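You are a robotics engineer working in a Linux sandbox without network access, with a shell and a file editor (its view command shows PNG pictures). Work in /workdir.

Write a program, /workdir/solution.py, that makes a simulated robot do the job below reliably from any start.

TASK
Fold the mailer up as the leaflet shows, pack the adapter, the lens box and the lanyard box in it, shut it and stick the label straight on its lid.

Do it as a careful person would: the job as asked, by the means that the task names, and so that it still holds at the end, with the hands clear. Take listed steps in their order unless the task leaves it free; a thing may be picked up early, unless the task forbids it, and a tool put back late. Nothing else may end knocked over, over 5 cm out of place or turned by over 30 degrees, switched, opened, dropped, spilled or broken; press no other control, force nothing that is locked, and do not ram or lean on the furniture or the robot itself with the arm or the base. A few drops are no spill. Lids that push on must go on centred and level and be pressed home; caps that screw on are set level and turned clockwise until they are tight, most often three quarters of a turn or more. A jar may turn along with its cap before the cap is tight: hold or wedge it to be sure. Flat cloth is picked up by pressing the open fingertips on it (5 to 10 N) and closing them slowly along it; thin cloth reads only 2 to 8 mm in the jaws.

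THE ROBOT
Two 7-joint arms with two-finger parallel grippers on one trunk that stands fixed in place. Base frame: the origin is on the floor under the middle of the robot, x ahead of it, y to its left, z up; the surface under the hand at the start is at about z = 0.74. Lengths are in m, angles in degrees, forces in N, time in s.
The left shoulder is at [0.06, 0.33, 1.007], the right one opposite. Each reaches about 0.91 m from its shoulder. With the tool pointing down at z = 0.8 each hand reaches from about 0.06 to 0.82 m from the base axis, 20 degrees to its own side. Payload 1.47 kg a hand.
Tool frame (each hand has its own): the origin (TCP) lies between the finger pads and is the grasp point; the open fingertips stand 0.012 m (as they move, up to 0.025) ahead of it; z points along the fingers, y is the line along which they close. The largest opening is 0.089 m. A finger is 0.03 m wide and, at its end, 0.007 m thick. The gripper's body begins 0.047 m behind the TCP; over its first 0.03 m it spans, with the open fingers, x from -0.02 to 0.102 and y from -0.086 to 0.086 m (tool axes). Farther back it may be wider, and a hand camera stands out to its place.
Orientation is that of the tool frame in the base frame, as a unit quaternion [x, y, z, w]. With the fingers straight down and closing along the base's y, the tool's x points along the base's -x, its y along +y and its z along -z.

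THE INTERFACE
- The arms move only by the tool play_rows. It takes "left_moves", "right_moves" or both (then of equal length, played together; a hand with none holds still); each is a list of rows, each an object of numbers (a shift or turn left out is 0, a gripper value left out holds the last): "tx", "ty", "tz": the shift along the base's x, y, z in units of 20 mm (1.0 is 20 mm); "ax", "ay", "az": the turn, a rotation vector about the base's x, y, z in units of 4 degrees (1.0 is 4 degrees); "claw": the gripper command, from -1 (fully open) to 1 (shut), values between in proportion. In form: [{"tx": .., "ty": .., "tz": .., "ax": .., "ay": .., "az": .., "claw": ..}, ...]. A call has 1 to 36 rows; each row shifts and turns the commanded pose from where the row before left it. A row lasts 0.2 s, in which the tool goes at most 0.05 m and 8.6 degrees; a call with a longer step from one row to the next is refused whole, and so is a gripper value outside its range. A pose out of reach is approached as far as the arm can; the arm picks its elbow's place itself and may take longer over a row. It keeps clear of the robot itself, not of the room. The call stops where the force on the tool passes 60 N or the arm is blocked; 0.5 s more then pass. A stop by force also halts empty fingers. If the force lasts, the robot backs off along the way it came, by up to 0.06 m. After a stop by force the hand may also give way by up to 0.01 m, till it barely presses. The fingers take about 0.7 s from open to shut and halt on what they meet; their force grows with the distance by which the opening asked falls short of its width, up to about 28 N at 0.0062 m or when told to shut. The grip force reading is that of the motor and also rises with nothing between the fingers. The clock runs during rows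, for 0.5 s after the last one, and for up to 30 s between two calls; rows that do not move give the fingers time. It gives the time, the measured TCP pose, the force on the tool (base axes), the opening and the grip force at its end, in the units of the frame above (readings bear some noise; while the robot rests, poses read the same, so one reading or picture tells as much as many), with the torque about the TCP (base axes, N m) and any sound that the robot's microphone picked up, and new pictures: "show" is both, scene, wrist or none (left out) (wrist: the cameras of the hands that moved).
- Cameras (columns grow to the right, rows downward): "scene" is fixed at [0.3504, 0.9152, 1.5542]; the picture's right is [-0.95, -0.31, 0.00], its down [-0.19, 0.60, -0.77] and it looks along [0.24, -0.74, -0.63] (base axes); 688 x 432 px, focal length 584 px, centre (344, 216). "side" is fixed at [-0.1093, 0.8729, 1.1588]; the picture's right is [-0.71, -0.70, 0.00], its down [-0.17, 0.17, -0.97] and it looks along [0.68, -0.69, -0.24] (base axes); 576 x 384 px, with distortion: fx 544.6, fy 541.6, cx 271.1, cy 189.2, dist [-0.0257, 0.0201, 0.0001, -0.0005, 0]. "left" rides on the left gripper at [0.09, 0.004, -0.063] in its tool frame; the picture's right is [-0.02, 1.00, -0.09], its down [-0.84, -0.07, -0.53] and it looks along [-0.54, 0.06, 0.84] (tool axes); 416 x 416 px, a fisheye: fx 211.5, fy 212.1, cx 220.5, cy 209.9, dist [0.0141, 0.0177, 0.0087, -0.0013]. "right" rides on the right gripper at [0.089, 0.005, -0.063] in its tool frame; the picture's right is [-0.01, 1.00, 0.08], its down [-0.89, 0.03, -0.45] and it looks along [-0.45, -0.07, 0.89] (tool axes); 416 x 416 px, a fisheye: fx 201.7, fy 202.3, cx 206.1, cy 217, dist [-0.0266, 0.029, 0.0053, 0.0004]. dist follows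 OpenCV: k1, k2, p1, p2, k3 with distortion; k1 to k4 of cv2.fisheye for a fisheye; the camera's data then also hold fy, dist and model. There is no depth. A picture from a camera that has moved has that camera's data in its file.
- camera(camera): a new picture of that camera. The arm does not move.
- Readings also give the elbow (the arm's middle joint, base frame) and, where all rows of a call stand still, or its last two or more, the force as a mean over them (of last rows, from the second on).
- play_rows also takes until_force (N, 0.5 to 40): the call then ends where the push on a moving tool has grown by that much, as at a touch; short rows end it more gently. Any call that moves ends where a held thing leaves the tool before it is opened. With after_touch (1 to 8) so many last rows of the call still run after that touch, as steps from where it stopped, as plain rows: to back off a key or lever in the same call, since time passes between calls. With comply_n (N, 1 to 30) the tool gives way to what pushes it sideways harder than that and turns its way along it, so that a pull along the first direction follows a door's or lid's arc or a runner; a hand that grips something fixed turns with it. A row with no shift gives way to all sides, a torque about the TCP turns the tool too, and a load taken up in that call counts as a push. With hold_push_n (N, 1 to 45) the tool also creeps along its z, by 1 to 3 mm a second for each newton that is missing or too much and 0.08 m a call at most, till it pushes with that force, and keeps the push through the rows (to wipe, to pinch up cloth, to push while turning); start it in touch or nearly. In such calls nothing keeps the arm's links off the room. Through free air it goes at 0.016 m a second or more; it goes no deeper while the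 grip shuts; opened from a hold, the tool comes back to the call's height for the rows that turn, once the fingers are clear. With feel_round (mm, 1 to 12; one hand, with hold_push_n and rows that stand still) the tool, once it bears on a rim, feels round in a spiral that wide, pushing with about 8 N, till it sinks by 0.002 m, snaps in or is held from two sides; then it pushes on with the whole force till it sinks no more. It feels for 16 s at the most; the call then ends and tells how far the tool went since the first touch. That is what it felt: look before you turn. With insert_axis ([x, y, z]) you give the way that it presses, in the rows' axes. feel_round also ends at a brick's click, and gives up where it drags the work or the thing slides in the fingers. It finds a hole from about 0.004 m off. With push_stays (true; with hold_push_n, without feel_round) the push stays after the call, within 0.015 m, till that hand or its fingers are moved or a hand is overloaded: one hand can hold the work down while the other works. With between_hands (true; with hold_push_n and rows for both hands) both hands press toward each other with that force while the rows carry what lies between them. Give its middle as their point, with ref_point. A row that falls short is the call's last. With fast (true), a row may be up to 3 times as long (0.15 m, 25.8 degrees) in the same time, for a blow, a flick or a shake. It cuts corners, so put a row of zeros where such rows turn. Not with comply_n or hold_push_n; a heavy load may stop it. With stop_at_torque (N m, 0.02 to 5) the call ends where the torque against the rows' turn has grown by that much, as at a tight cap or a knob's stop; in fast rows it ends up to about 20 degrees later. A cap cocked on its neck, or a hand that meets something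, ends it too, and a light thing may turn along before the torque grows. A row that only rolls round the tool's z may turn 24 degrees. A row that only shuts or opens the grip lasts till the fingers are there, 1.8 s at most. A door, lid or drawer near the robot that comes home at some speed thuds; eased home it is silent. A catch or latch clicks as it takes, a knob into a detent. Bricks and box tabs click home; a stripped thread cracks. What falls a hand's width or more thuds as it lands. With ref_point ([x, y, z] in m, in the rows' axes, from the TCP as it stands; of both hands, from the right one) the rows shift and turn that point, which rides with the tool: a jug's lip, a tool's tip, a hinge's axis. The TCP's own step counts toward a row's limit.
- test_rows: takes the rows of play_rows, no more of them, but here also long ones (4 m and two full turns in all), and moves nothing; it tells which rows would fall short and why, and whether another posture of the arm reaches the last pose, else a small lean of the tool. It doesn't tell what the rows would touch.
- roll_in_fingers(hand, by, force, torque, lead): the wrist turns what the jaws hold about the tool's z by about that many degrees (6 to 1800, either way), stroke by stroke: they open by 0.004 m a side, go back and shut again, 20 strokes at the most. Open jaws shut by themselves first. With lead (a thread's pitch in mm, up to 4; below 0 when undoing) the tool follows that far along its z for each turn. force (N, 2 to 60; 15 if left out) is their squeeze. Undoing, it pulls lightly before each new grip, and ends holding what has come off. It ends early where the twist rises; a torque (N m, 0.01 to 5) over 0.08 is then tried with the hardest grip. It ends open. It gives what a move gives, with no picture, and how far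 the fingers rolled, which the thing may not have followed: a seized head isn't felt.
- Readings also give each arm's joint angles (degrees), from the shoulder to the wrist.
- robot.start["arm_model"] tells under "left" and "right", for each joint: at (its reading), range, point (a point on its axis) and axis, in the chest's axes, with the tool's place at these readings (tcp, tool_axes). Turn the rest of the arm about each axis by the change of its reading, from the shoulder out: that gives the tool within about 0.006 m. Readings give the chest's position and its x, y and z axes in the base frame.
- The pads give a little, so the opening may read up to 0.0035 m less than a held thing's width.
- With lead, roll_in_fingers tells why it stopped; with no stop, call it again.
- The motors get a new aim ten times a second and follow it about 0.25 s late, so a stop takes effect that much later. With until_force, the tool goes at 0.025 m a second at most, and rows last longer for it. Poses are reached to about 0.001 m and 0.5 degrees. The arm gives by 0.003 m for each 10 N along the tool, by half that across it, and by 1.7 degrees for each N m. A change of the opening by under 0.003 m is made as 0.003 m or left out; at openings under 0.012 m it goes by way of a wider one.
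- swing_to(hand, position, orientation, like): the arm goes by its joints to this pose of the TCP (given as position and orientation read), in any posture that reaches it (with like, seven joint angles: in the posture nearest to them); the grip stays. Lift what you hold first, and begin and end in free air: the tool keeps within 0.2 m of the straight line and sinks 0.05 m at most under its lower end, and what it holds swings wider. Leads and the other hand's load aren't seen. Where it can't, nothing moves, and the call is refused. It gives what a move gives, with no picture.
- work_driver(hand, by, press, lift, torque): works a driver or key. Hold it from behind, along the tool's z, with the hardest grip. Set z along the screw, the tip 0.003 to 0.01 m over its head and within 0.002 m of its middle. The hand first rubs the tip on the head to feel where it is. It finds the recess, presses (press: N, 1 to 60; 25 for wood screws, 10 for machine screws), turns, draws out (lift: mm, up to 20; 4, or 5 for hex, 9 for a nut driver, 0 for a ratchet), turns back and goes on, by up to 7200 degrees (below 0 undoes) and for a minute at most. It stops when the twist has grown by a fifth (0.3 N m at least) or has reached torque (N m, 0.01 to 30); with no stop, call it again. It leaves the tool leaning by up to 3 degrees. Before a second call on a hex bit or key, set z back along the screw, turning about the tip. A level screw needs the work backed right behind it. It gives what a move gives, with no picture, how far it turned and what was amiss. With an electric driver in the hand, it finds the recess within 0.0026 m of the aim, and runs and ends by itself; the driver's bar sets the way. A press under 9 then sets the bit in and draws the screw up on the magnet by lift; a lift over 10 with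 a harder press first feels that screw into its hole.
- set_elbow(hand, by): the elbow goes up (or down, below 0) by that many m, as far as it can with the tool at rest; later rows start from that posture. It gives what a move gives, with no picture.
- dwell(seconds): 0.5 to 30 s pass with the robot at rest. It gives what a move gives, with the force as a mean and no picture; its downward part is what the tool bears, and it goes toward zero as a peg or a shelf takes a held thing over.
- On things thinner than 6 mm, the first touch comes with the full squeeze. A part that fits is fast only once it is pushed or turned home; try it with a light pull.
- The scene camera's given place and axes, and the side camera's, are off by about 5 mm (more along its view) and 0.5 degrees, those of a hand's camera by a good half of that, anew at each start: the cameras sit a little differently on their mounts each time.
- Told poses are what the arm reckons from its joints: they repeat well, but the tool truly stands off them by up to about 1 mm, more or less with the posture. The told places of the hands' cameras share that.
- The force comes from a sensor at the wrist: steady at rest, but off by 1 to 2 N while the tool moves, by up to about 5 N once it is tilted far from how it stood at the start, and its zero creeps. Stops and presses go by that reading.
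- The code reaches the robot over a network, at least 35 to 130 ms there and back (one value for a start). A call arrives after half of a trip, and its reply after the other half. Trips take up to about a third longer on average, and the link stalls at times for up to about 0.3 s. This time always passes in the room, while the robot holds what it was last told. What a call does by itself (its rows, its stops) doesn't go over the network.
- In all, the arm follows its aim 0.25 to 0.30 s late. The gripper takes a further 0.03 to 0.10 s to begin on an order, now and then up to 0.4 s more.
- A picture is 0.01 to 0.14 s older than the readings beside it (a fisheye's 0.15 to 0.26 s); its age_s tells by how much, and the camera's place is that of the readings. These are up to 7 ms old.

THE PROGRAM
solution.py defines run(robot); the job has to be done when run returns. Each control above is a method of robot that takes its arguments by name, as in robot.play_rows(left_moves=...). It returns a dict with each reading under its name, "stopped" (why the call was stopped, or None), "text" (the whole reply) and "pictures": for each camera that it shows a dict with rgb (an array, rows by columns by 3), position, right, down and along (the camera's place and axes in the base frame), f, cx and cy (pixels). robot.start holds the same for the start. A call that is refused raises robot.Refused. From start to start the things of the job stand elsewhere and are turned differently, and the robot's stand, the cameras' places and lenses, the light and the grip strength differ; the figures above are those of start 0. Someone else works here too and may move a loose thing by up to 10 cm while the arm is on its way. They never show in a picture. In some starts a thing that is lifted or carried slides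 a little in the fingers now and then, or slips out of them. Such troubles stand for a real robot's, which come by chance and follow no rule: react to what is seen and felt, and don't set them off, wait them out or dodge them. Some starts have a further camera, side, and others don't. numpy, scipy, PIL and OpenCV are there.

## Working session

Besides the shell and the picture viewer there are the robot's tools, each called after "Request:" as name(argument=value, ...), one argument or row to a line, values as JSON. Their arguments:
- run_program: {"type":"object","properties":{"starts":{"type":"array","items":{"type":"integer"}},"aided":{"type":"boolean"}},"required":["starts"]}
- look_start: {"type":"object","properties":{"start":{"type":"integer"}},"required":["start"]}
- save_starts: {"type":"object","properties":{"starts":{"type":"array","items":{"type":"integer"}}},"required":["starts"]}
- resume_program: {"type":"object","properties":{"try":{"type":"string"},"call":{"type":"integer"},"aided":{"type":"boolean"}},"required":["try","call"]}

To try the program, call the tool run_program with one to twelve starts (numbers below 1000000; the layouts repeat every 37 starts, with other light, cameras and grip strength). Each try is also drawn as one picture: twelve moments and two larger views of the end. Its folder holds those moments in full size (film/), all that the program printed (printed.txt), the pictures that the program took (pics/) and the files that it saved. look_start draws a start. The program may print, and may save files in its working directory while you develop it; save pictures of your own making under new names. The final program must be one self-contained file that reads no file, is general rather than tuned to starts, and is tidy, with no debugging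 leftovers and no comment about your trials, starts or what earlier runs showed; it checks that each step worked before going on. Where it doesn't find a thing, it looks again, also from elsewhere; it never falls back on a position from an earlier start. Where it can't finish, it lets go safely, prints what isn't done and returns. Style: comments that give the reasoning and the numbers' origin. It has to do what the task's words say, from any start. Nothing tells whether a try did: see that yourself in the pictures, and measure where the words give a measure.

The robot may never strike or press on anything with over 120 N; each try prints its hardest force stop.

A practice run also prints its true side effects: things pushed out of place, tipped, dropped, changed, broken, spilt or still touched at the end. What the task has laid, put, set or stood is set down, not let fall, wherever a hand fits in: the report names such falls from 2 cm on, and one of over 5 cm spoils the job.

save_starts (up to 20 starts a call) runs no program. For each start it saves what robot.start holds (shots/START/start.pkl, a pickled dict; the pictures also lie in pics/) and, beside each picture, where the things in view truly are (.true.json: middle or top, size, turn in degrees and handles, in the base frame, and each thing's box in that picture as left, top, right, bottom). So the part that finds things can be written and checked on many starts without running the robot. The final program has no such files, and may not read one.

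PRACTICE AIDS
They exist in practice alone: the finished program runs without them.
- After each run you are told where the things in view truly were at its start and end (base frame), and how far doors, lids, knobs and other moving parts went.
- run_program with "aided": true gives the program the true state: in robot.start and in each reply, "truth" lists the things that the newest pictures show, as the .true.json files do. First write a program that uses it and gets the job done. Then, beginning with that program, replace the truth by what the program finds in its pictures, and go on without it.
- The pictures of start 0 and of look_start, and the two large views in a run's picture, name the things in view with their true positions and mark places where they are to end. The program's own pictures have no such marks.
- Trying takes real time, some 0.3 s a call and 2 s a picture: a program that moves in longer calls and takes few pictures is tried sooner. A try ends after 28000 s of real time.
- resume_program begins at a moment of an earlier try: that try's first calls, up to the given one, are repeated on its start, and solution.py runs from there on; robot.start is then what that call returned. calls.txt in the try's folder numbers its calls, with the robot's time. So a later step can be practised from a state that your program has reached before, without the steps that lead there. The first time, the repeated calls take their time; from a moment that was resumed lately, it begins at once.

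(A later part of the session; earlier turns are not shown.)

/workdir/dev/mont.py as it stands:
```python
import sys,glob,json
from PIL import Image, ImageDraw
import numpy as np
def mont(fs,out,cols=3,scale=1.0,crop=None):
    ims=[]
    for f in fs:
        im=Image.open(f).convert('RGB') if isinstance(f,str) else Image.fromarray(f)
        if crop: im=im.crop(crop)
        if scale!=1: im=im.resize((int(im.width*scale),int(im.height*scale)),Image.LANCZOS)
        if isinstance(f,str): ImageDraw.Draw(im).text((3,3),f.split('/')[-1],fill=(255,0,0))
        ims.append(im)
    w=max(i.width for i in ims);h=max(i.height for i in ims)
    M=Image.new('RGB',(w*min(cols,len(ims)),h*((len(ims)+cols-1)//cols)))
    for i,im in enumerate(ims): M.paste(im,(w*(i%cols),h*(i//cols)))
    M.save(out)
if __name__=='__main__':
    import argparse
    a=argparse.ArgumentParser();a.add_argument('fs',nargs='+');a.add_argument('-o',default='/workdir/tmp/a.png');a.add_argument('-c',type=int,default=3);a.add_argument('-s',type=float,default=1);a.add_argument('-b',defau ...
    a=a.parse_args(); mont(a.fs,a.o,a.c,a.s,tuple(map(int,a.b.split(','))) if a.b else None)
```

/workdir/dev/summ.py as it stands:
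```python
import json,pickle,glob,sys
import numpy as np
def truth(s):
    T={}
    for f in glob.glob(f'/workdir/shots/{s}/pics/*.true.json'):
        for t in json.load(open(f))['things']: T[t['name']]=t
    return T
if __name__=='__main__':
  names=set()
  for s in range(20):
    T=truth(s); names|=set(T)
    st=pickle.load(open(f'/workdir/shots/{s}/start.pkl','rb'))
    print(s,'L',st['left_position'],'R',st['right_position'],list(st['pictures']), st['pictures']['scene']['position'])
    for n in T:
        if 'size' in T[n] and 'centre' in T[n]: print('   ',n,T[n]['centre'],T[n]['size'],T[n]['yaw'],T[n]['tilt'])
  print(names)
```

```bash
cd /workdir && cat src/g_pack.py; cat dev/dbg.py; cat mk.sh e.sh lg.sh ls.sh
```

```text
# ---------------------------------------------------------------- packing

PACK_LEAN = -12  # leaning toward its camera keeps the hand off the upright lid
PACK_V = 3.0  # the tuck needs the room along the front wall
SLACK = 6.0  # by which the jaws open to let go between neighbours
WALL_ROOM = 62.0  # farther out, the outer finger's link would meet the side wall

# The jaws across a frame's u, leaned so far, with their tips so high over it and so wide.
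Grip = namedtuple("Grip", "frame lean height width")


class Packing(Bench):
    """The left hand lays the three things side by side across the mailer."""

    def floor(self, values):
        """The height of what a thing stands on."""
        on_tray = np.abs(frame_of(self.tray).local(frame_of(values).origin)) < size_of(self.tray) / 2
        return self.table + TRAY_FLOOR * all(on_tray[:2])

    def find_item(self, name, views):
        """It lies on its broad face or, if it has fallen and looks too narrow, on its side."""
        width, length, height = ITEMS[name]
        for size in ((width, length, height), (height, length, width)):
            values, views = self.find(name, self.lookouts([-1], views), name, block_shape,
                                      sized(self.table + TRAY_FLOOR, size), ITEM_SPREADS, 15)
            values["z"] = self.floor(values)
            values = fit_edges(views, name, block_shape, values, ITEM_SPREADS, values).values
            if values["width"] > 0.8 * width:
                break
        return values

    def over_item(self, frame, lean, height, back=0.0, opening=0.0, **details):
        """The jaws across a frame's u, with their tips so high, and drawn back so far."""
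        tool = aim(-90, 0, lean)
        return self.at(-1, height * UP - back * tool[:, 2], tool, opening, frame, **details)

    def choose_grip(self, item):
        """The frame, lean and width of the grip that the box needs or, where
        that is out of reach, of one that leans far toward the shoulder."""
        arm = self.hands.arms["left"]
        for lean, quarter in ((PACK_LEAN, 0), (25, 0), (25, 90), (45, 0), (45, 90), (60, 0), (60, 90)):
            options = []
            for half in (0, 180):
                frame = Frame(frame_of(item).origin, item["yaw"] + quarter + half)
                postures = [arm.posture(*self.over_item(frame, lean, height)[:2]) for height in (10, 105)]
                if all(miss < 1 and abs(joints[6]) < 172 for joints, miss in postures):
                    options.append((abs(postures[0][0][6]), half, frame))
            if options:
                return min(options)[2], lean, item["length" if quarter else "width"]
        raise Trouble("it lies out of reach")

    def approach(self, name):
        """Comes down over a thing, looking again from just above it. Returns the grip for it."""
        self.park(-1)
        item = self.find_item(name, [self.look(-1)])
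        for _ in range(4):
            frame, lean, width = self.choose_grip(item)
            self.travel(-1, self.over_item(frame, lean, 15, 70, width + 11), 125)
            seen, item = item, self.find_item(name, [self.look(-1)])
            turned = wrap(item["yaw"] - seen["yaw"], 180)
            if np.linalg.norm(frame_of(item).origin - frame.origin) < 12 and abs(turned) < 12:
                return Grip(Frame(frame_of(item).origin, frame.yaw + turned), lean, max(item["height"] - 17, 6), width)
        raise Trouble(f"the {name} keeps moving")

    def pick(self, name, grip, spare=11):
        jaws, wide = partial(self.over_item, *grip[:3]), grip.width + spare
        self.go(-1, [jaws(45, wide)])
        check(not self.go(-1, [jaws(0, wide)], until_force=6), f"the fingers met something beside the {name}")
        self.go(-1, [jaws(0, grip.width)._replace(opening=grip.width - 9), PAUSE]); self.note('gripped ' + name, -1)
        self.grip = grip._replace(width=self.hands.opening("left"))
        check(self.holding(), f"the {name} is not in the jaws")
        self.carried[-1] = jaws(0, grip.width)
        self.go(-1, [self.shifted(-1, 45 * UP, rows=3)], carrying=True)

    def holding(self):
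        """Empty jaws close to the opening asked."""
        return self.hands.opening("left") > self.hands.command["left"].opening + 2

    def set_down(self, frame):
        """Lowers the thing to touch. If that comes early, it sits askew in the
        jaws or something is in the way, and it is put back to be taken anew."""
        _, lean, height, width = self.grip
        jaws = partial(self.over_item, frame, lean)
        self.go(-1, [jaws(z, 0, width)._replace(opening=None) for z in (height + 14, height - 2)],
                until_force=4, carrying=True); self.note('set', -1)
        if frame.local(self.hands.fingertips("left"))[2] > height + 16:
            self.put_back(-1)
            raise Trouble("it met something on the way down")
        del self.carried[-1]
        self.go(-1, [Way(self.hands.position("left")), Way(opening=width + SLACK), PAUSE])
        self.go(-1, [jaws(height + 25, 0, width + SLACK, rows=3), jaws(height + 25, 65, width + SLACK)])

    def fetch_nearer(self):
        """Sets a far thing down on the clearest table in easy reach."""
        frame, lean, height, width = self.grip
        spot = Frame(self.plan.free_spot(self.frame), self.facing(-1, frame.origin)[0].yaw + 180)
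        self.travel(-1, self.over_item(spot, lean, height + 50, 0, width)._replace(opening=None), 0, carrying=True)
        self.set_down(spot)

    def slot(self, u, v=PACK_V):
        return Frame(self.frame.point((u, v, CARD)), self.mailer["yaw"])

    def over_box(self, u, height=102, v=-10, opening=None):
        """The left hand above the mailer's walls and in front of its lid."""
        way = self.over_item(self.slot(u, v), PACK_LEAN, height, 0, 40 if opening is None else opening)
        return way._replace(opening=opening)

    def watch_box(self):
        self.travel(1, self.at(1, (190, 0, 135), aim(180, 45)))
        return self.locate(1, "front", "back", "lid")

    def in_box(self, name):
        """A thing's place (u, v) if it lies in the mailer, else None. In that
        shade only its top shows its colour, and a wall may hide half of it."""
        view, (width, length, height) = self.watch_box(), ITEMS[name]
        spots = np.array(list(product(range(-80, 81), range(-44, 45), [CARD + height])))
        seen = spots[sample(view.mask(name), view.project(self.frame.point(spots))) > 0.5]
        print("in box", len(seen) / width / length, seen.mean(axis=0) if len(seen) else 0)
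        return tuple(seen.mean(axis=0)[:2]) if len(seen) > width * length / 4 else None

    def take(self, name):
        """Picks a thing up wherever it lies; after a slip, that may be in the mailer."""
        self.carried.clear()
        fallen = self.grip and self.in_box(name)
        if fallen:
            self.travel(-1, self.over_box(-210, v=-40), 120)
            self.go(-1, [self.over_box(-130, v=-20), self.over_box(fallen[0])])
            self.pick(name, Grip(self.slot(*fallen), PACK_LEAN, self.grip.height, ITEMS[name][0]), 16)
            self.go(-1, [self.over_box(fallen[0])], carrying=True)
            return
        self.pick(name, self.approach(name))
        if self.grip.lean != PACK_LEAN:
            self.fetch_nearer()
            self.pick(name, self.approach(name))

    def pack(self, name):
        """The first two go to the right and the left end, the last between them."""
        if not (self.carried and self.holding() and self.grip.lean == PACK_LEAN):
            if self.carried and self.holding():
                self.put_back(-1)
            self.take(name)
        width = self.grip.width
        u = (WALL_ROOM - width / 2, width / 2 - WALL_ROOM, self.gap_middle())[len(self.packed)]
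        self.travel(-1, self.over_box(-210, v=-40), 120, carrying=True)
        self.watch_box()
        check(self.holding(), f"the {name} has slipped out")
        self.go(-1, [self.over_box(-130, v=-20), self.over_box(u), self.over_box(u, 85, -5)], stride=30, carrying=True); self.note('over', -1)
        self.set_down(self.slot(u))
        self.leave_box(u)
        check(self.in_box(name), f"the {name} is not in the mailer")
        self.packed[name], self.grip = width, None

    def leave_box(self, u):
        self.go(-1, [self.over_box(u), self.over_box(-130, v=-20), self.over_box(-210, v=-40)])

    def gap_middle(self):
        right, left = [*self.packed.values(), 0, 0][:2]
        return (left - right) / 2

    def make_room(self):
        """Opening the jaws between the first two pushes them nearer to the walls
        than a hand could set them, so that the last fits with a finger on each side."""
        u, wide = self.gap_middle(), 2 * (72 - FINGER[1]) - sum(self.packed.values())
        self.watch_box()
        self.go(-1, [self.over_box(-130, v=-20), self.over_box(u, opening=0), self.over_box(u, 48, PACK_V, 0)])
        check(not self.go(-1, [self.over_box(u, 14, PACK_V, 0)], until_force=5), "there is no gap in the mailer")
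        self.go(-1, [self.over_box(u, 14, PACK_V, opening) for opening in arc(8, wide, 6)]
                + [PAUSE, self.over_box(u, 14, PACK_V, wide - 6), self.over_box(u, 40, PACK_V, wide - 6)]); self.note('spread', -1)
        self.leave_box(u)


# ---------------------------------------------------------------- the label

LABEL_TILT = 12  # at which the label is laid on, so that the lower finger clears the lid


def label_grip(skew):
    """Fingertips and tool in the label's frame, for a level pinch of its front
    right corner from the front (skew 0), the right (90) or between. The lower
    finger stays in front of the peeling bar, which begins at v = -6."""
    tool = turn(UP, skew) @ aim(0, 0, -84)
    return vec(35 - 6 * sin(skew) - 5 * sin(2 * skew), -8.5 - FINGER[0] * sin(skew), 0), tool


class Labelling(Bench):
    """The right hand brings the label and the left one presses it on."""

    def find_label(self):
        """From in front of the feeder, the white label has the dark all round it."""
        for _ in range(3):
            label = frame_of(self.feeder)
            self.travel(1, self.at(1, (0, -150, 110), aim(90, 0, -25), OPEN, label))
            self.feeder, _ = self.find("label", self.lookouts([1], [self.look(1)]), "dark", feeder_shape,
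                                       self.feeder, FEEDER_SPREADS, 50)
            if np.linalg.norm(frame_of(self.feeder).origin - label.origin) < 15:
                break
        return Frame(frame_of(self.feeder).point(LABEL_HEIGHT * UP), self.feeder["yaw"])

    def peel_label(self):
        """Pulled by its middle, the label clings harder than the feeder weighs;
        lifted by a corner it peels off with a few newtons."""
        label, arm = self.find_label(), self.hands.arms["right"]

        def jaws(skew, back=0.0, z=0.0, opening=0.0, roll=0.0, **details):
            tip, tool = label_grip(skew)
            tool = turn((0, -1, 0), roll) @ tool
            return self.at(1, tip + z * UP - back * tool[:, 2], tool, opening, label, **details)

        def unease(skew):
            """The elbow should be neither stretched nor folded up; the side suits the box best."""
            joints, miss = arm.posture(*jaws(skew, 40)[:2])
            return 10 * miss + abs(joints[3] - 105) - skew / 4

        self.skew = min(range(0, 91, 15), key=unease)
        jaws = partial(jaws, self.skew)
        print("skew", self.skew)
        self.travel(1, jaws(50, 30, 20), 200)
        self.go(1, [jaws(45, -4, 20), jaws(0, 0, 20, rows=5), jaws(rows=4), PAUSE]); self.note('pinched', 1)
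        idle = self.hands.force("right")
        for lift in (2, 4, 6, 9, 12):
            self.go(1, [jaws(0, lift, roll=lift / 3, rows=3), PAUSE]); self.note('lift', 1)
            check(np.linalg.norm(self.hands.force("right") - idle) < 12, "the label does not peel off")
        lifted = jaws(0, 12)
        self.carried[1] = lifted._replace(position=lifted.position + label.axes @ FEEDER_MIDDLE)
        self.go(1, [jaws(20, 70)], stride=15)

    def see_label(self, height, tilt, spreads):
        """How far the label is turned and shifted from its place on the lid, or None if it isn't there."""
        view = self.look(-1)
        expected = {**self.mailer, "u": LABEL_U, "v": 0.0, "turn": 0.0, "height": height, "tilt": tilt}
        seen = fit([view], "card", labelled_shape, expected, {**spreads, "u": 6, "v": 6, "turn": 6}).values
        hidden = view.draw(mailer_shape(seen, view))[1] - view.draw(labelled_shape(seen, view))[1]
        print("label", seen["u"], seen["v"], seen["turn"], cv2.mean(1 - view.mask("card"), hidden & view.known)[0])
        if cv2.mean(1 - view.mask("card"), hidden & view.known)[0] < 0.7:
            return None
        return seen["turn"], vec(seen["u"] - LABEL_U, seen["v"], 0)

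    def watch_lid(self):
        self.travel(-1, self.at(-1, (90, 10, 150), aim(180, 20)))

    def dab(self, u, v):
        """Waypoints on which the left fingertips press a point of the label."""
        def above(z, **details):
            return self.at(-1, (-LABEL_U - u, v, BOX_TOP + z), aim(180, 10, 5), corner=DOWN, **details)

        return [above(15), above(1, rows=3), above(-1, push=7 * DOWN, rows=2), stay(1), above(15, rows=2)]

    def lay_label(self):
        """Holds the label over the lid and lines it up by what the other hand
        sees. That hand tacks the far end down before the jaws let go."""
        if not self.carried:
            self.peel_label()
        tip, tool = label_grip(self.skew)
        tilt, askew, off = turn(turn(UP, self.skew) @ (-1, 0, 0), LABEL_TILT), 0.0, np.zeros(3)

        def jaws(z, back=0.0, opening=0.0, **details):
            turned = turn(UP, -askew) @ tilt
            place = (turned @ tip - off) * (1, 1, 0) + (LABEL_U, 0, BOX_TOP + z)
            return self.at(1, place - back * (turned @ tool)[:, 2], turned @ tool, opening, **details)

        self.watch_lid()
        self.locate(-1)
        self.travel(1, jaws(35), 170); self.note('over', -1)
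        for z in (35, 18):
            seen = self.see_label(BOX_TOP + z - (tilt @ tip)[2], tilt, {})
            if seen is None:
                self.carried.clear()
                raise Trouble("the label is not in the jaws")
            askew, off = askew + seen[0], off + seen[1]
            self.go(1, [jaws(z), jaws(18, rows=3)])
        *down, up = self.dab(-24, 20)
        self.go(-1, [up._replace(position=up.position + self.frame.axes @ (-16, 0, 45))] + down, [jaws(15)]); self.note('tacked', -1)
        self.carried.clear()
        self.go(1, [jaws(15, 0, 8), jaws(15, 35, 8, rows=4), jaws(70, 60, 8)])
        self.go(-1, [up])

    def press_label(self):
        self.park(1)
        self.travel(-1, self.dab(-10, 10)[0], 100)
        self.go(-1, [way for spot in ((0, 10), (26, 18), (24, -18), (-24, -18)) for way in self.dab(*spot)])
        self.watch_lid(); self.note('end', -1)
        seen = self.see_label(BOX_TOP, np.eye(3), MAILER_SPREADS)
        check(seen, "the label is not on the lid")
        check(abs(seen[0]) < 5, "the label is askew")


# ---------------------------------------------------------------- the job

TRIES = 3


class Job(Folding, Packing, Labelling):
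    def steps(self):
        """In the leaflet's order."""
        first, second, last = ((f"pack the {name}", partial(self.pack, name)) for name in ITEMS)
        return [("find the things", self.survey),
                ("lay the blank ready", self.place_blank),
                ("raise the front wall", self.raise_front),
                ("crease the front wall", self.crease_front),
                ("fold the back wall", self.fold_back),
                ("fold the left side", partial(self.fold_side, -1)),
                ("fold the right side", partial(self.fold_side, 1)),
                first, second, ("make room in the mailer", self.make_room), last,
                ("fold the right wing", partial(self.fold_wing, 1)),
                ("fold the left wing", partial(self.fold_wing, -1)),
                ("crease the tuck", self.crease_tuck),
                ("shut the lid", self.shut_lid),
                ("lay the label on the lid", self.lay_label),
                ("press the label on straight", self.press_label)]

    def attempt(self, name, step, tries=TRIES):
        """Each step begins by looking, so it can be tried again from wherever it failed."""
        for _ in range(tries):
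            try:
                step()
                return True
            except (Trouble, self.robot.Refused) as trouble:
                print(f"Trying to {name}: {trouble}.")
                self.let_go()
        return False


def run(robot):
    job = Job(robot)
    steps = job.steps()
    while steps and job.attempt(*steps[0]):
        steps.pop(0)
    for side in list(job.carried):
        job.attempt("put back what is in hand", partial(job.put_back, side), 1)
    for side in HAND:
        job.attempt("take a hand clear", partial(job.park, side))
    print("Not done: " + "; ".join(name for name, _ in steps) if steps else "The mailer is packed, shut and labelled.")


# ---- dev only
import contextlib, builtins, time, pickle, traceback
np.set_printoptions(precision=1,suppress=True,linewidth=250,legacy='1.25')
def print(*a):
    def f(x):
        if isinstance(x,float): return round(x,2)
        if isinstance(x,(list,tuple)): return [f(y) for y in x]
        return x
    with open('log.txt','a') as o: builtins.print(*map(f,a),file=o)
def myname(n): return n[7:].replace('wall top','top').replace(' wall','').replace(' flap','').replace('lid wing','wing')
def short(n): return {'front':'F','back':'B','lid':'lid','tuck':'tuck'}.get(n) or ''.join(w[0] for w in n.split()).upper()
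class Spy:
    def __init__(s,robot):
        s.r=robot; s.start=dict(robot.start); s.start.setdefault('arm_model',ARM_START['arm_model']); s.Refused=robot.Refused
        s.n=0; s.T={}; s.take(robot.start); s.last=s.start; s.J=[]
        if 'left_position' not in s.start: s.start.update(s.dwell(seconds=0.5))
    def take(s,r):
        if r.get('truth'): s.fresh=set()
        for t in r.get('truth') or []: s.T[t['name']]=t; s.fresh.add(t['name'])
    def __getattr__(s,name):
        def f(**kw):
            try: r=getattr(s.r,name)(**kw)
            except s.Refused as e: print(f'  [{s.n}] REFUSED',name,str(e)[:120]); raise
            s.n+=1; s.take(r)
            if name=='swing_to': print(f'  [{s.n}] swing',kw['hand'],np.int32(s.last[kw['hand']+'_joint angles']),np.int32(r[kw['hand']+'_joint angles']))
            if 'clock' in r: s.last=r; s.J.append(np.r_[r['left_joint angles'],r['right_joint angles']])
            if name=='camera': s.pic=r['pictures']
            if r.get('stopped') and 'as much as was asked' not in r['stopped']: print(f'  [{s.n}] STOP',r['stopped'][:130])
            ex=[l for l in r['text'].split('\n') if not l.startswith(('left_','right_','left joints','right joints','chest','clock','stop','taken'))]
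            if ex: print(f'  [{s.n}] {name}:',str(ex)[:300])
            return r
        return f
    def angles(s): return {myname(n):t['now'] for n,t in s.T.items() if 'now' in t and n.startswith('mailer') and n in s.fresh}
    def frame(s):
        m=s.T['mailer']; o=1000*np.array(m['centre'])
        if not 'z0' in s.__dict__: s.z0=np.mean([1000*m['foot_top_z'][0],o[2]-1.4,1000*m['foot_top_z'][1]-2.8])
        o[2]=s.z0; return Frame(o,m['yaw'])
class Dev(Job):
    shots=[]
    def aided(s): return 'mailer' in s.robot.T
    def things(s):
        S=s.robot; F=S.frame(); out=[]
        for n in (*ITEMS,'label'):
            if n in S.fresh and (7<=s.stage<=10 if n!='label' else s.stage>=15):
                t=S.T[n]; p=F.local(1000*np.array(t['centre']))
                if abs(p[0])<100 or n=='label': out.append(f"{n[:3]}{np.int32(np.round(p))}y{wrap(t['yaw']-F.yaw,180):.0f}t{t['tilt']}")
        return ' '.join(out)
    def state(s):
        S=s.robot; F=S.frame(); d=F.local(s.frame.origin)
        return (f"d{np.r_[d[:2],wrap(s.frame.yaw-F.yaw)]} t{S.T['mailer']['tilt']} "
            +' '.join(f"{short(n)}={a:.0f}"+(f"({s.mailer[n]:.0f})" if n in s.free else '') for n,a in sorted(S.angles().items()) if abs(a-s.mailer.get(n,0))>(7 if n[-3:] in('top','ner') else 4) and not(n[-3:]=='ear' and -25<a<0 and s.stage>3) or n in s.free)+''.join(f' {short(n)}({s.mailer[n]:.0f})' for n in s.free if n not in S.angles())+' '+s.things())
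    def note(s,label,side):
        S=s.robot; out=[]; s.free=()
        if s.aided() and NOTES: S.camera(camera=HAND[side])
        F=S.frame() if s.aided() else s.frame
        for h in HANDS:
            f=s.hands.force(h)
            if h==HAND[side] or np.linalg.norm(f)>4: out+=[h[0].upper(),np.int32(np.round(F.local(s.hands.fingertips(h)))),f'w{s.hands.opening(h):.1f}',np.int32(np.round(f@F.axes))]
        print(' ',S.n,label,*out,s.state() if s.aided() and NOTES else '')
    def look(s,side):
        v=super().look(side); S=s.robot; h=HAND[side]
        s.shots.append(dict(n=S.n,stage=s.stage,hand=h,picture=S.pic[h],reply={k:x for k,x in s.hands.reply.items() if k not in('pictures','truth')},mount=s.mounts[h],prior=dict(s.mailer),T=dict(S.T),free=s.free))
        return v
    def locate(s,side,*creases):
        s.free=creases; b=s.frame; v=super().locate(side,*creases)
        g=v.edges('card',mailer_shape(s.mailer,v),2)[3]
        print(' ',s.robot.n,'loc',HAND[side][0],f'm{np.mean(np.abs(g)<1.5):.2f}/{len(g)} mv',np.int32(np.round(np.r_[b.local(s.frame.origin)[:2],s.frame.yaw-b.yaw])),s.state() if s.aided() else ' '.join(f'{short(n)}({s.mailer[n]:.0f})' for n in creases))
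        return v
    def touch_blank(s,side):
        z=super().touch_blank(side); print('  touch',z,'seen',s.table,'true',s.robot.frame().origin[2] if s.aided() else 0); return z
NOTES=True; FIRST=0; LAST=99; LOAD=None; EXTRA=None; PATCH=None
def hang(J):
    J.park(-1)
    t=lambda s,u,z,**k:J.at(s,(u,32,z),aim(180,50),corner=INWARD,**k)
    for s in(-1,1): J.travel(s,t(s,140,110))
    J.locate(-1)
    P=lambda s:[t(s,115,45),t(s,96,40,rows=3),t(s,94,40,push=9*INWARD,rows=3),t(s,94,100,push=9*INWARD,rows=8),t(s,94,100,push=9*INWARD)._replace(tool=turn(J.frame.axes[:,0],40)@t(s,94,100).tool),stay(3)]
    J.go(1,P(1),P(-1)); J.note('hang',-1); J.note('hang',1)
def run(robot):
    S=Spy(robot); J=Dev(S); J.free=(); t0=time.time()
    if LOAD:
        d=pickle.load(open(LOAD,'rb')); S.T=d.pop('T'); S.z0=d.pop('z0'); S.n=d.pop('n'); S.fresh=set(); c=d.pop('command'); J.hands.command=J.hands.command if PATCH else {h:Way(*w) for h,w in c.items()}
        if 'plan' in d: P=Floorplan.__new__(Floorplan); P.__dict__.update(d['plan']); d['plan']=P
        if d.get('place'): d['place']=frame_of(d['place'])
        J.__dict__.update(d)
        if PATCH: PATCH(J)
    try:
        for J.stage,(name,step) in list(enumerate(J.steps()))[FIRST:LAST+1]:
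            print(f'## {J.stage} {name} call {S.n} t={S.last["clock"]:.0f}'); S.J=[]
            for attempt in range(3):
                try: step(); break
                except (Trouble,robot.Refused) as e:
                    print('TROUBLE',repr(e)[:200]); J.note('fail',-1); J.note('fail',1); J.let_go()
                    if attempt==2: raise
            if S.J:
                A=np.abs(np.array(S.J)); lim=[f"{'LR'[k]}J{j+1}={A[:,7*k+j].max():.0f}" for k in (0,1) for j,m in ((3,160),(6,168)) if A[:,7*k+j].max()>m]+[f"{'LR'[k]}J4min={A[:,7*k+3].min():.0f}" for k in (0,1) if A[:,7*k+3].min()<50]
                if lim: print('  limits',*lim)
            if J.stage in(1,6): print('  pose',J.frame.origin,J.frame.yaw)
            d={k:v for k,v in J.__dict__.items() if k not in('robot','hands')}
            if d.get('plan'): d['plan']=d['plan'].__dict__
            if d.get('place'): d['place']=values_of(d['place'])
            with contextlib.suppress(Exception): pickle.dump(dict(d,T=S.T,z0=S.__dict__.get('z0',740),n=S.n,command={h:tuple(w) for h,w in J.hands.command.items()}),open(f'state{J.stage+1}.pkl','wb'))
        if EXTRA: EXTRA(J)
        print('DONE',S.last['clock'],time.time()-t0)
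    except Exception as e:
        print('FAILED',repr(e)[:200] if isinstance(e,Trouble) else traceback.format_exc()[-900:])
        for h in HANDS: S.camera(camera=h)
        if J.aided() and 'x' in J.mailer: J.note('fail',-1)
    finally: pickle.dump(J.shots,open('shots.pkl','wb'))
#!/bin/bash
# usage: mk.sh ['python statements appended']
cd /workdir; (cat src/*.py dev/armstart.py dev/dbg.py; echo; echo "$1") > solution.py && python -c "exec(open('/workdir/solution.py').read())"
#!/bin/bash
# usage: e.sh <<'E' ... edits
cd /workdir/dev; (echo "from ed import *"; cat) | python -
#!/bin/bash
# usage: lg.sh run-number [grep -E pattern]
cd /workdir; for d in runs/$1*; do echo "== $d"; grep -E "${2:-.}" $d/log.txt | grep -v "swing [lr]" | sed 's/\[ */[/g; s/  */ /g; s/; the commanded pose is now.*//; s/ \]/]/g' | cut -c1-230; done; date
#!/bin/bash
# usage: ls.sh RUN [extra pattern]: only troubles, each under its stage
cd /workdir; ./lg.sh $1 | awk -v P="TROUBLE|FAILED|STOP|DONE|Error|hang|stuck|reach|REFUSED|thud|UTC${2:+|$2}" '/^==/{print;h="";next} /^##/{h=$0;next} $0~P{if(h)print h; h=""; print substr($0,1,170)}' | uniq
```

```bash
cd /workdir; cat dev/off.py dev/ed.py; ./lg.sh 077 | tail -70
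```

```text
"offline helpers"
import sys,glob,pickle,json,time; sys.path.insert(0,'/workdir/dev')
for f in sorted(glob.glob('/workdir/src/*.py')): exec(compile(open(f).read(),f,'exec'))
exec(open('/workdir/dev/armstart.py').read())
from mont import mont
from summ import truth
np.set_printoptions(precision=1,suppress=True,linewidth=200)
def fake_hands(reply):
    H=Hands.__new__(Hands); H.reply=reply; return H
def mkview(s,mount=None):
    return View(s['picture'],s['hand'],np.zeros(6) if mount is None else mount,fake_hands(s['reply']).balls(s['hand']))
def overlay(view,tint,shape=None,values=None,sc=2):
    im=np.uint8(np.clip(view.colours*190,0,255)); im[view.known==0]//=2
    im=cv2.resize(im,None,fx=sc,fy=sc,interpolation=cv2.INTER_CUBIC)
    m=np.uint8(cv2.resize(view.mask(tint),None,fx=sc,fy=sc)>0.5); im[cv2.morphologyEx(m,cv2.MORPH_GRADIENT,square(2))>0]=(0,255,255)
    if shape:
        n,no,px,g=view.edges(tint,shape(values,view),2)
        for p,gg in zip(px,g): cv2.circle(im,tuple(np.int32((p+0.5)*sc)),1,(0,0,255) if abs(gg)<1.5 else (255,0,0),-1)
    return im
def tv(t,z): return dict(x=1000*t['centre'][0],y=1000*t['centre'][1],z=z,yaw=t['yaw'])
def err(f,t,period=360): return ("none",) if f.values is None else ( np.array([f.values[k]-t[k] if k!='yaw' else wrap(f.values[k]-t[k],period) for k in t]),round(float(f.match),2))
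def load(run,start): return pickle.load(open(f'/workdir/runs/{run:03d}_start{start}/shots.pkl','rb'))
def state(run,start,n): return pickle.load(open(f'/workdir/runs/{run:03d}_start{start}/state{n}.pkl','rb'))
def V(s): return mkview(s,s['mount'].copy())
def show(ims,cols=3): mont(ims,'/workdir/tmp/a.png',cols)
ARMS={h:Arm(ARM_START,h) for h in HANDS}
np.set_printoptions(legacy='1.25')

def getplan(d):
    P=Floorplan.__new__(Floorplan); P.__dict__.update(d['plan']); return P
def planpic(P,frames=()):
    im=np.full(P.low.shape+(3,),255,np.uint8); im[P.table>0]=220; im[P.low<0]=120; im[P.tall<0]=(0,120,0)
    for F,c in zip(frames,((255,0,0),(0,0,255),(255,0,255))):
        for p in PANELS.values(): cv2.polylines(im,[np.int32((F.point(p.outline)[:,:2]-P.CORNER)/3)[:,::-1].copy()],True,c)
    return np.ascontiguousarray(im[::-1,::-1][:320])
def sub(f,*pairs):
    p='/workdir/src/'+{'a':'a_head','b':'b_arm','c':'c_model','d':'d_vision','e':'e_plan','f':'f_job','g':'g_pack'}[f]+'.py' if len(f)==1 else f
    s=open(p).read()
    for a,b in zip(pairs[::2],pairs[1::2]):
        assert s.count(a)==1,(s.count(a),a)
        s=s.replace(a,b)
    open(p,'w').write(s)
def method(f,name,new):
    "replace a whole def (method or function) by name"
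    import re
    p='/workdir/src/'+{'a':'a_head','b':'b_arm','c':'c_model','d':'d_vision','e':'e_plan','f':'f_job','g':'g_pack'}[f]+'.py'
    L=open(p).read().split('\n')
    i=[k for k,l in enumerate(L) if re.match(rf'(    )?def {name}\(',l)]; assert len(i)==1,i; i=i[0]
    ind=len(L[i])-len(L[i].lstrip()); j=i+1
    while j<len(L) and (not L[j].strip() or len(L[j])-len(L[j].lstrip())>ind): j+=1
    while not L[j-1].strip(): j-=1
    L[i:j+(not new)]=new.strip('\n').split('\n') if new else []
    open(p,'w').write('\n'.join(L))
 328 over L [-45 -5 87] w32.9 [0 0 0] d[-0.2 -0.8 0.] t0 len[39 2 14]y-4t0 lan[-45 -8 90]y0t0
 330 set L [-42 3 8] w32.9 [0 0 0] d[1.8 -0.8 0.] t0 len[39 3 14]y-4t0 lan[-43 1 11]y0t0
 336 loc r m0.91/226 mv [-6 0 0] d[-0.9 -0.1 -0.4] t0 F(88) B(88) lid(0) len[39 3 14]y-4t0 lan[-42 2 11]y0t0
in box 0.82 [-37.8 1.9 20.8]
## 9 make room in the mailer call 336 t=648
 339 loc r m0.88/226 mv [0 0 0] d[-0.9 -0.3 -0.4] t0 F(88) B(88) lid(1) len[39 3 14]y-4t0 lan[-42 2 11]y0t0
 343 spread L [-6 2 43] w49.9 [0 0 0] d[-0.9 -0.3 0.6] t0 len[54 4 14]y4t0 lan[-58 1 11]y-1t0
## 10 pack the adapter call 344 t=663
 355 gripped adapter L [-369 0 14] w43.2 [0 1 0] d[-0.9 -0.3 0.6] t0 len[54 4 14]y4t0 lan[-58 1 11]y-1t0
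 361 loc r m0.89/227 mv [0 0 0] d[-0.6 -0.5 0.6] t0 F(88) B(88) lid(1) len[54 4 14]y4t0 lan[-58 1 11]y-1t0
 363 over L [-5 -6 88] w43.2 [0 0 0] d[-0.6 -0.5 0.6] t0 len[54 4 14]y4t0 lan[-58 1 11]y-1t0 ada[-6 -6 89]y1t0
 365 set L [-6 2 14] w43.2 [0 0 0] d[-1.6 -0.5 0.6] t0 len[54 4 14]y4t0 lan[-58 2 11]y-1t0 ada[-6 2 15]y1t0
 371 loc r m0.88/233 mv [1 0 0] d[-0.7 -0.4 0.5] t0 F(88) B(88) lid(1) len[54 4 14]y4t0 lan[-58 2 11]y-1t0 ada[-6 2 15]y1t0
in box 1.02 [-3.2 2.1 29.8]
 limits LJ7=170
## 11 fold the right wing call 371 t=708
 377 loc r m0.83/181 mv [1 1 0] d[-0.1 0.8 0.1] t0 F(88) B(87) lid(2) 
 381 swept L [-30 -47 37] w3.1 [-1 0 6] R [49 43 106] w12.5 [-1 0 1] d[0.9 -0.2 -0.9] t0 RW=165 
 384 loc r m0.90/108 mv [-1 -1 0] d[-1.1 0.2 0.4] t0 B=90(90) lid=-1(-4) 
wing 96
## 12 fold the left wing call 386 t=741
 393 loc l m0.89/169 mv [1 -1 0] d[0.6 -1.2 0.1] t0 F(88) B(90) lid(-3) 
 397 swept L [-51 41 106] w12.7 [-2 1 0] R [30 -47 38] w3.1 [2 0 9] d[-2.3 -2.3 1.1] t0 LW=164 
 400 loc l m0.91/109 mv [1 0 -1] d[0.2 -1.6 -0.6] t0 B=90(90) lid=-1(-3) 
wing 4
TROUBLE Trouble('the wing does not stay in')
 403 fail L [-199 0 125] w0.0 [0 1 0] d[0.2 -0.6 -0.6] t0 
 404 fail R [190 -72 130] w31.9 [-1 0 1] d[0.2 -0.6 -0.6] t0 
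 418 loc l m0.92/167 mv [0 0 0] d[0. -0.4 -0.2] t0 F(88) B(91) lid(-3) 
 422 swept L [-50 42 106] w12.0 [-1 0 1] R [31 -48 37] w3.1 [3 0 7] d[-1.9 -1.5 0.8] t0 LW=165 
 425 loc l m0.90/111 mv [1 -1 0] d[0.7 -1.2 -0.7] t0 B=90(90) lid=-0(-3) 
wing 102
## 13 crease the tuck call 427 t=818
 431 loc l m0.91/167 mv [0 0 0] d[0.6 -0.8 -0.4] t0 LW=98 F(88) B(90) lid(-2) tuck(-2) 
 436 loc l m0.93/166 mv [0 0 0] d[0.7 -0.7 -0.4] t0 LW=98 B(90) lid(-2) tuck(-2) 
 441 pinched L [-59 52 181] w3.1 [1 0 2] d[2.6 2.4 0.6] t0 LW=98 
 444 tuck L [-60 -25 123] w3.1 [-1 -3 1] d[1.8 -2.7 0.6] t0 LW=97 lid=26 tuck=91 
 446 lid L [-58 -51 103] w2.9 [-1 -2 4] d[2.7 0.4 0.6] t0 LW=97 tuck=72 
 452 loc l m0.88/155 mv [-3 -5 1] d[-0.2 -0.9 0.2] t0 LW=97 B(90) lid(25) tuck(47) 
## 14 shut the lid call 452 t=871
 456 loc l m0.92/146 mv [0 0 0] d[-0.2 -0.9 0.1] t0 LW=97 B(90) lid(25) tuck(47) 
 459 on L [4 -14 136] w57.1 [0 0 1] d[2.7 1.2 0.1] t0 LW=97 lid=32 tuck=59 
 [460] STOP stopped in row 13 (left hand): the held thing left the tool
 462 114 L [4 -9 92] w41.5 [0 -3 3] R [20 62 22] w0.0 [-1 4 1] d[2.8 -0.7 2.1] t0 LW=97 lid=48 tuck=118 
 464 in L [3 -16 74] w41.3 [1 -3 2] R [19 62 22] w0.0 [-1 4 1] d[2.8 0.3 2.1] t0 LW=97 lid=64 tuck=117 
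 466 down L [4 -21 66] w50.4 [-1 1 13] d[1.6 2.2 3.1] t0 LW=97 lid=78 tuck=100 
 [467] STOP stopped in row 5 (left hand): the held thing left the tool
 472 loc l m0.75/136 mv [-22 4 265] d[1.3 -0.3 179.6] t0 LW=97 lid=52(85) tuck=66 
 474 home L [3 21 67] w0.0 [-1 -1 27] d[1.4 -1.3 -178.4] t0 LW=99 lid=78 tuck=65 
 490 loc l m0.82/259 mv [5 5 -181] d[0.8 0.8 0.1] t0 LW=98 lid=46(79) tuck=65 
TROUBLE Trouble('the lid is not down')
 491 fail L [6 6 115] w0.0 [0 -1 0] d[0.8 0.8 0.1] t0 LW=98 lid=46 tuck=65 
 492 fail R [89 -197 120] w0.0 [1 1 1] d[0.8 0.8 0.1] t0 LW=98 lid=46 tuck=65 
 503 loc l m0.77/153 mv [0 -2 0] d[0.4 -1.1 0.] t0 LW=98 lid=47(46) tuck=65 
TROUBLE Trouble('the tuck has not stayed in')
 504 fail L [2 2 114] w0.0 [0 0 0] d[0.4 -1.1 0.] t0 LW=98 tuck=65 
 505 fail R [123 -271 176] w16.1 [0 2 1] d[0.4 -1.1 0.] t0 LW=98 tuck=65 
 [514] play_rows: ['right hand out of reach, approached as far as the arm can: row 6 (row 6: the arm is stretched; short by 0.013 m and 2.0 degrees)']
 [515] play_rows: ['right hand out of reach, approached as far as the arm can: row 1 (row 1: the arm is stretched; short by 0.023 m and 4.0 degrees)']
 [515] REFUSED swing_to it found no way there; nothing moved
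 [516] play_rows: ['right hand out of reach, approached as far as the arm can: row 1 (row 1: the arm is stretched; short by 0.038 m and 8.0 degrees)']
TROUBLE Trouble('out of reach, approached as far as the arm can: row 1 (row 1: the arm is stretched; short by 0.038 m and 8.0 degrees')
 517 fail L [1 4 213] w16.1 [0 -1 0] d[-1.8 0.7 0.] t0 LW=98 tuck=65 
 518 fail R [165 -180 196] w28.1 [0 1 0] d[-1.8 0.7 0.] t0 LW=98 tuck=65 
 [525] play_rows: ['right hand out of reach, approached as far as the arm can: row 1 (row 1: the arm is stretched; short by 0.014 m and 0.0 degrees)']
 [526] play_rows: ['right hand out of reach, approached as far as the arm can: row 1 (row 1: the arm is stretched; short by 0.03 m and 0.0 degrees)']
 [527] play_rows: ['right hand out of reach, approached as far as the arm can: row 1 (row 1: the arm is stretched; short by 0.031 m and 0.0 degrees)']
FAILED Trouble('out of reach, approached as far as the arm can: row 1 (row 1: the arm is stretched; short by 0.038 m and 8.0 degrees')
 530 fail L [2 6 213] w31.9 [1 0 0] d[-1.8 0.7 0.] t0 LW=98 tuck=65 
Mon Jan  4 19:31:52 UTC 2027
```

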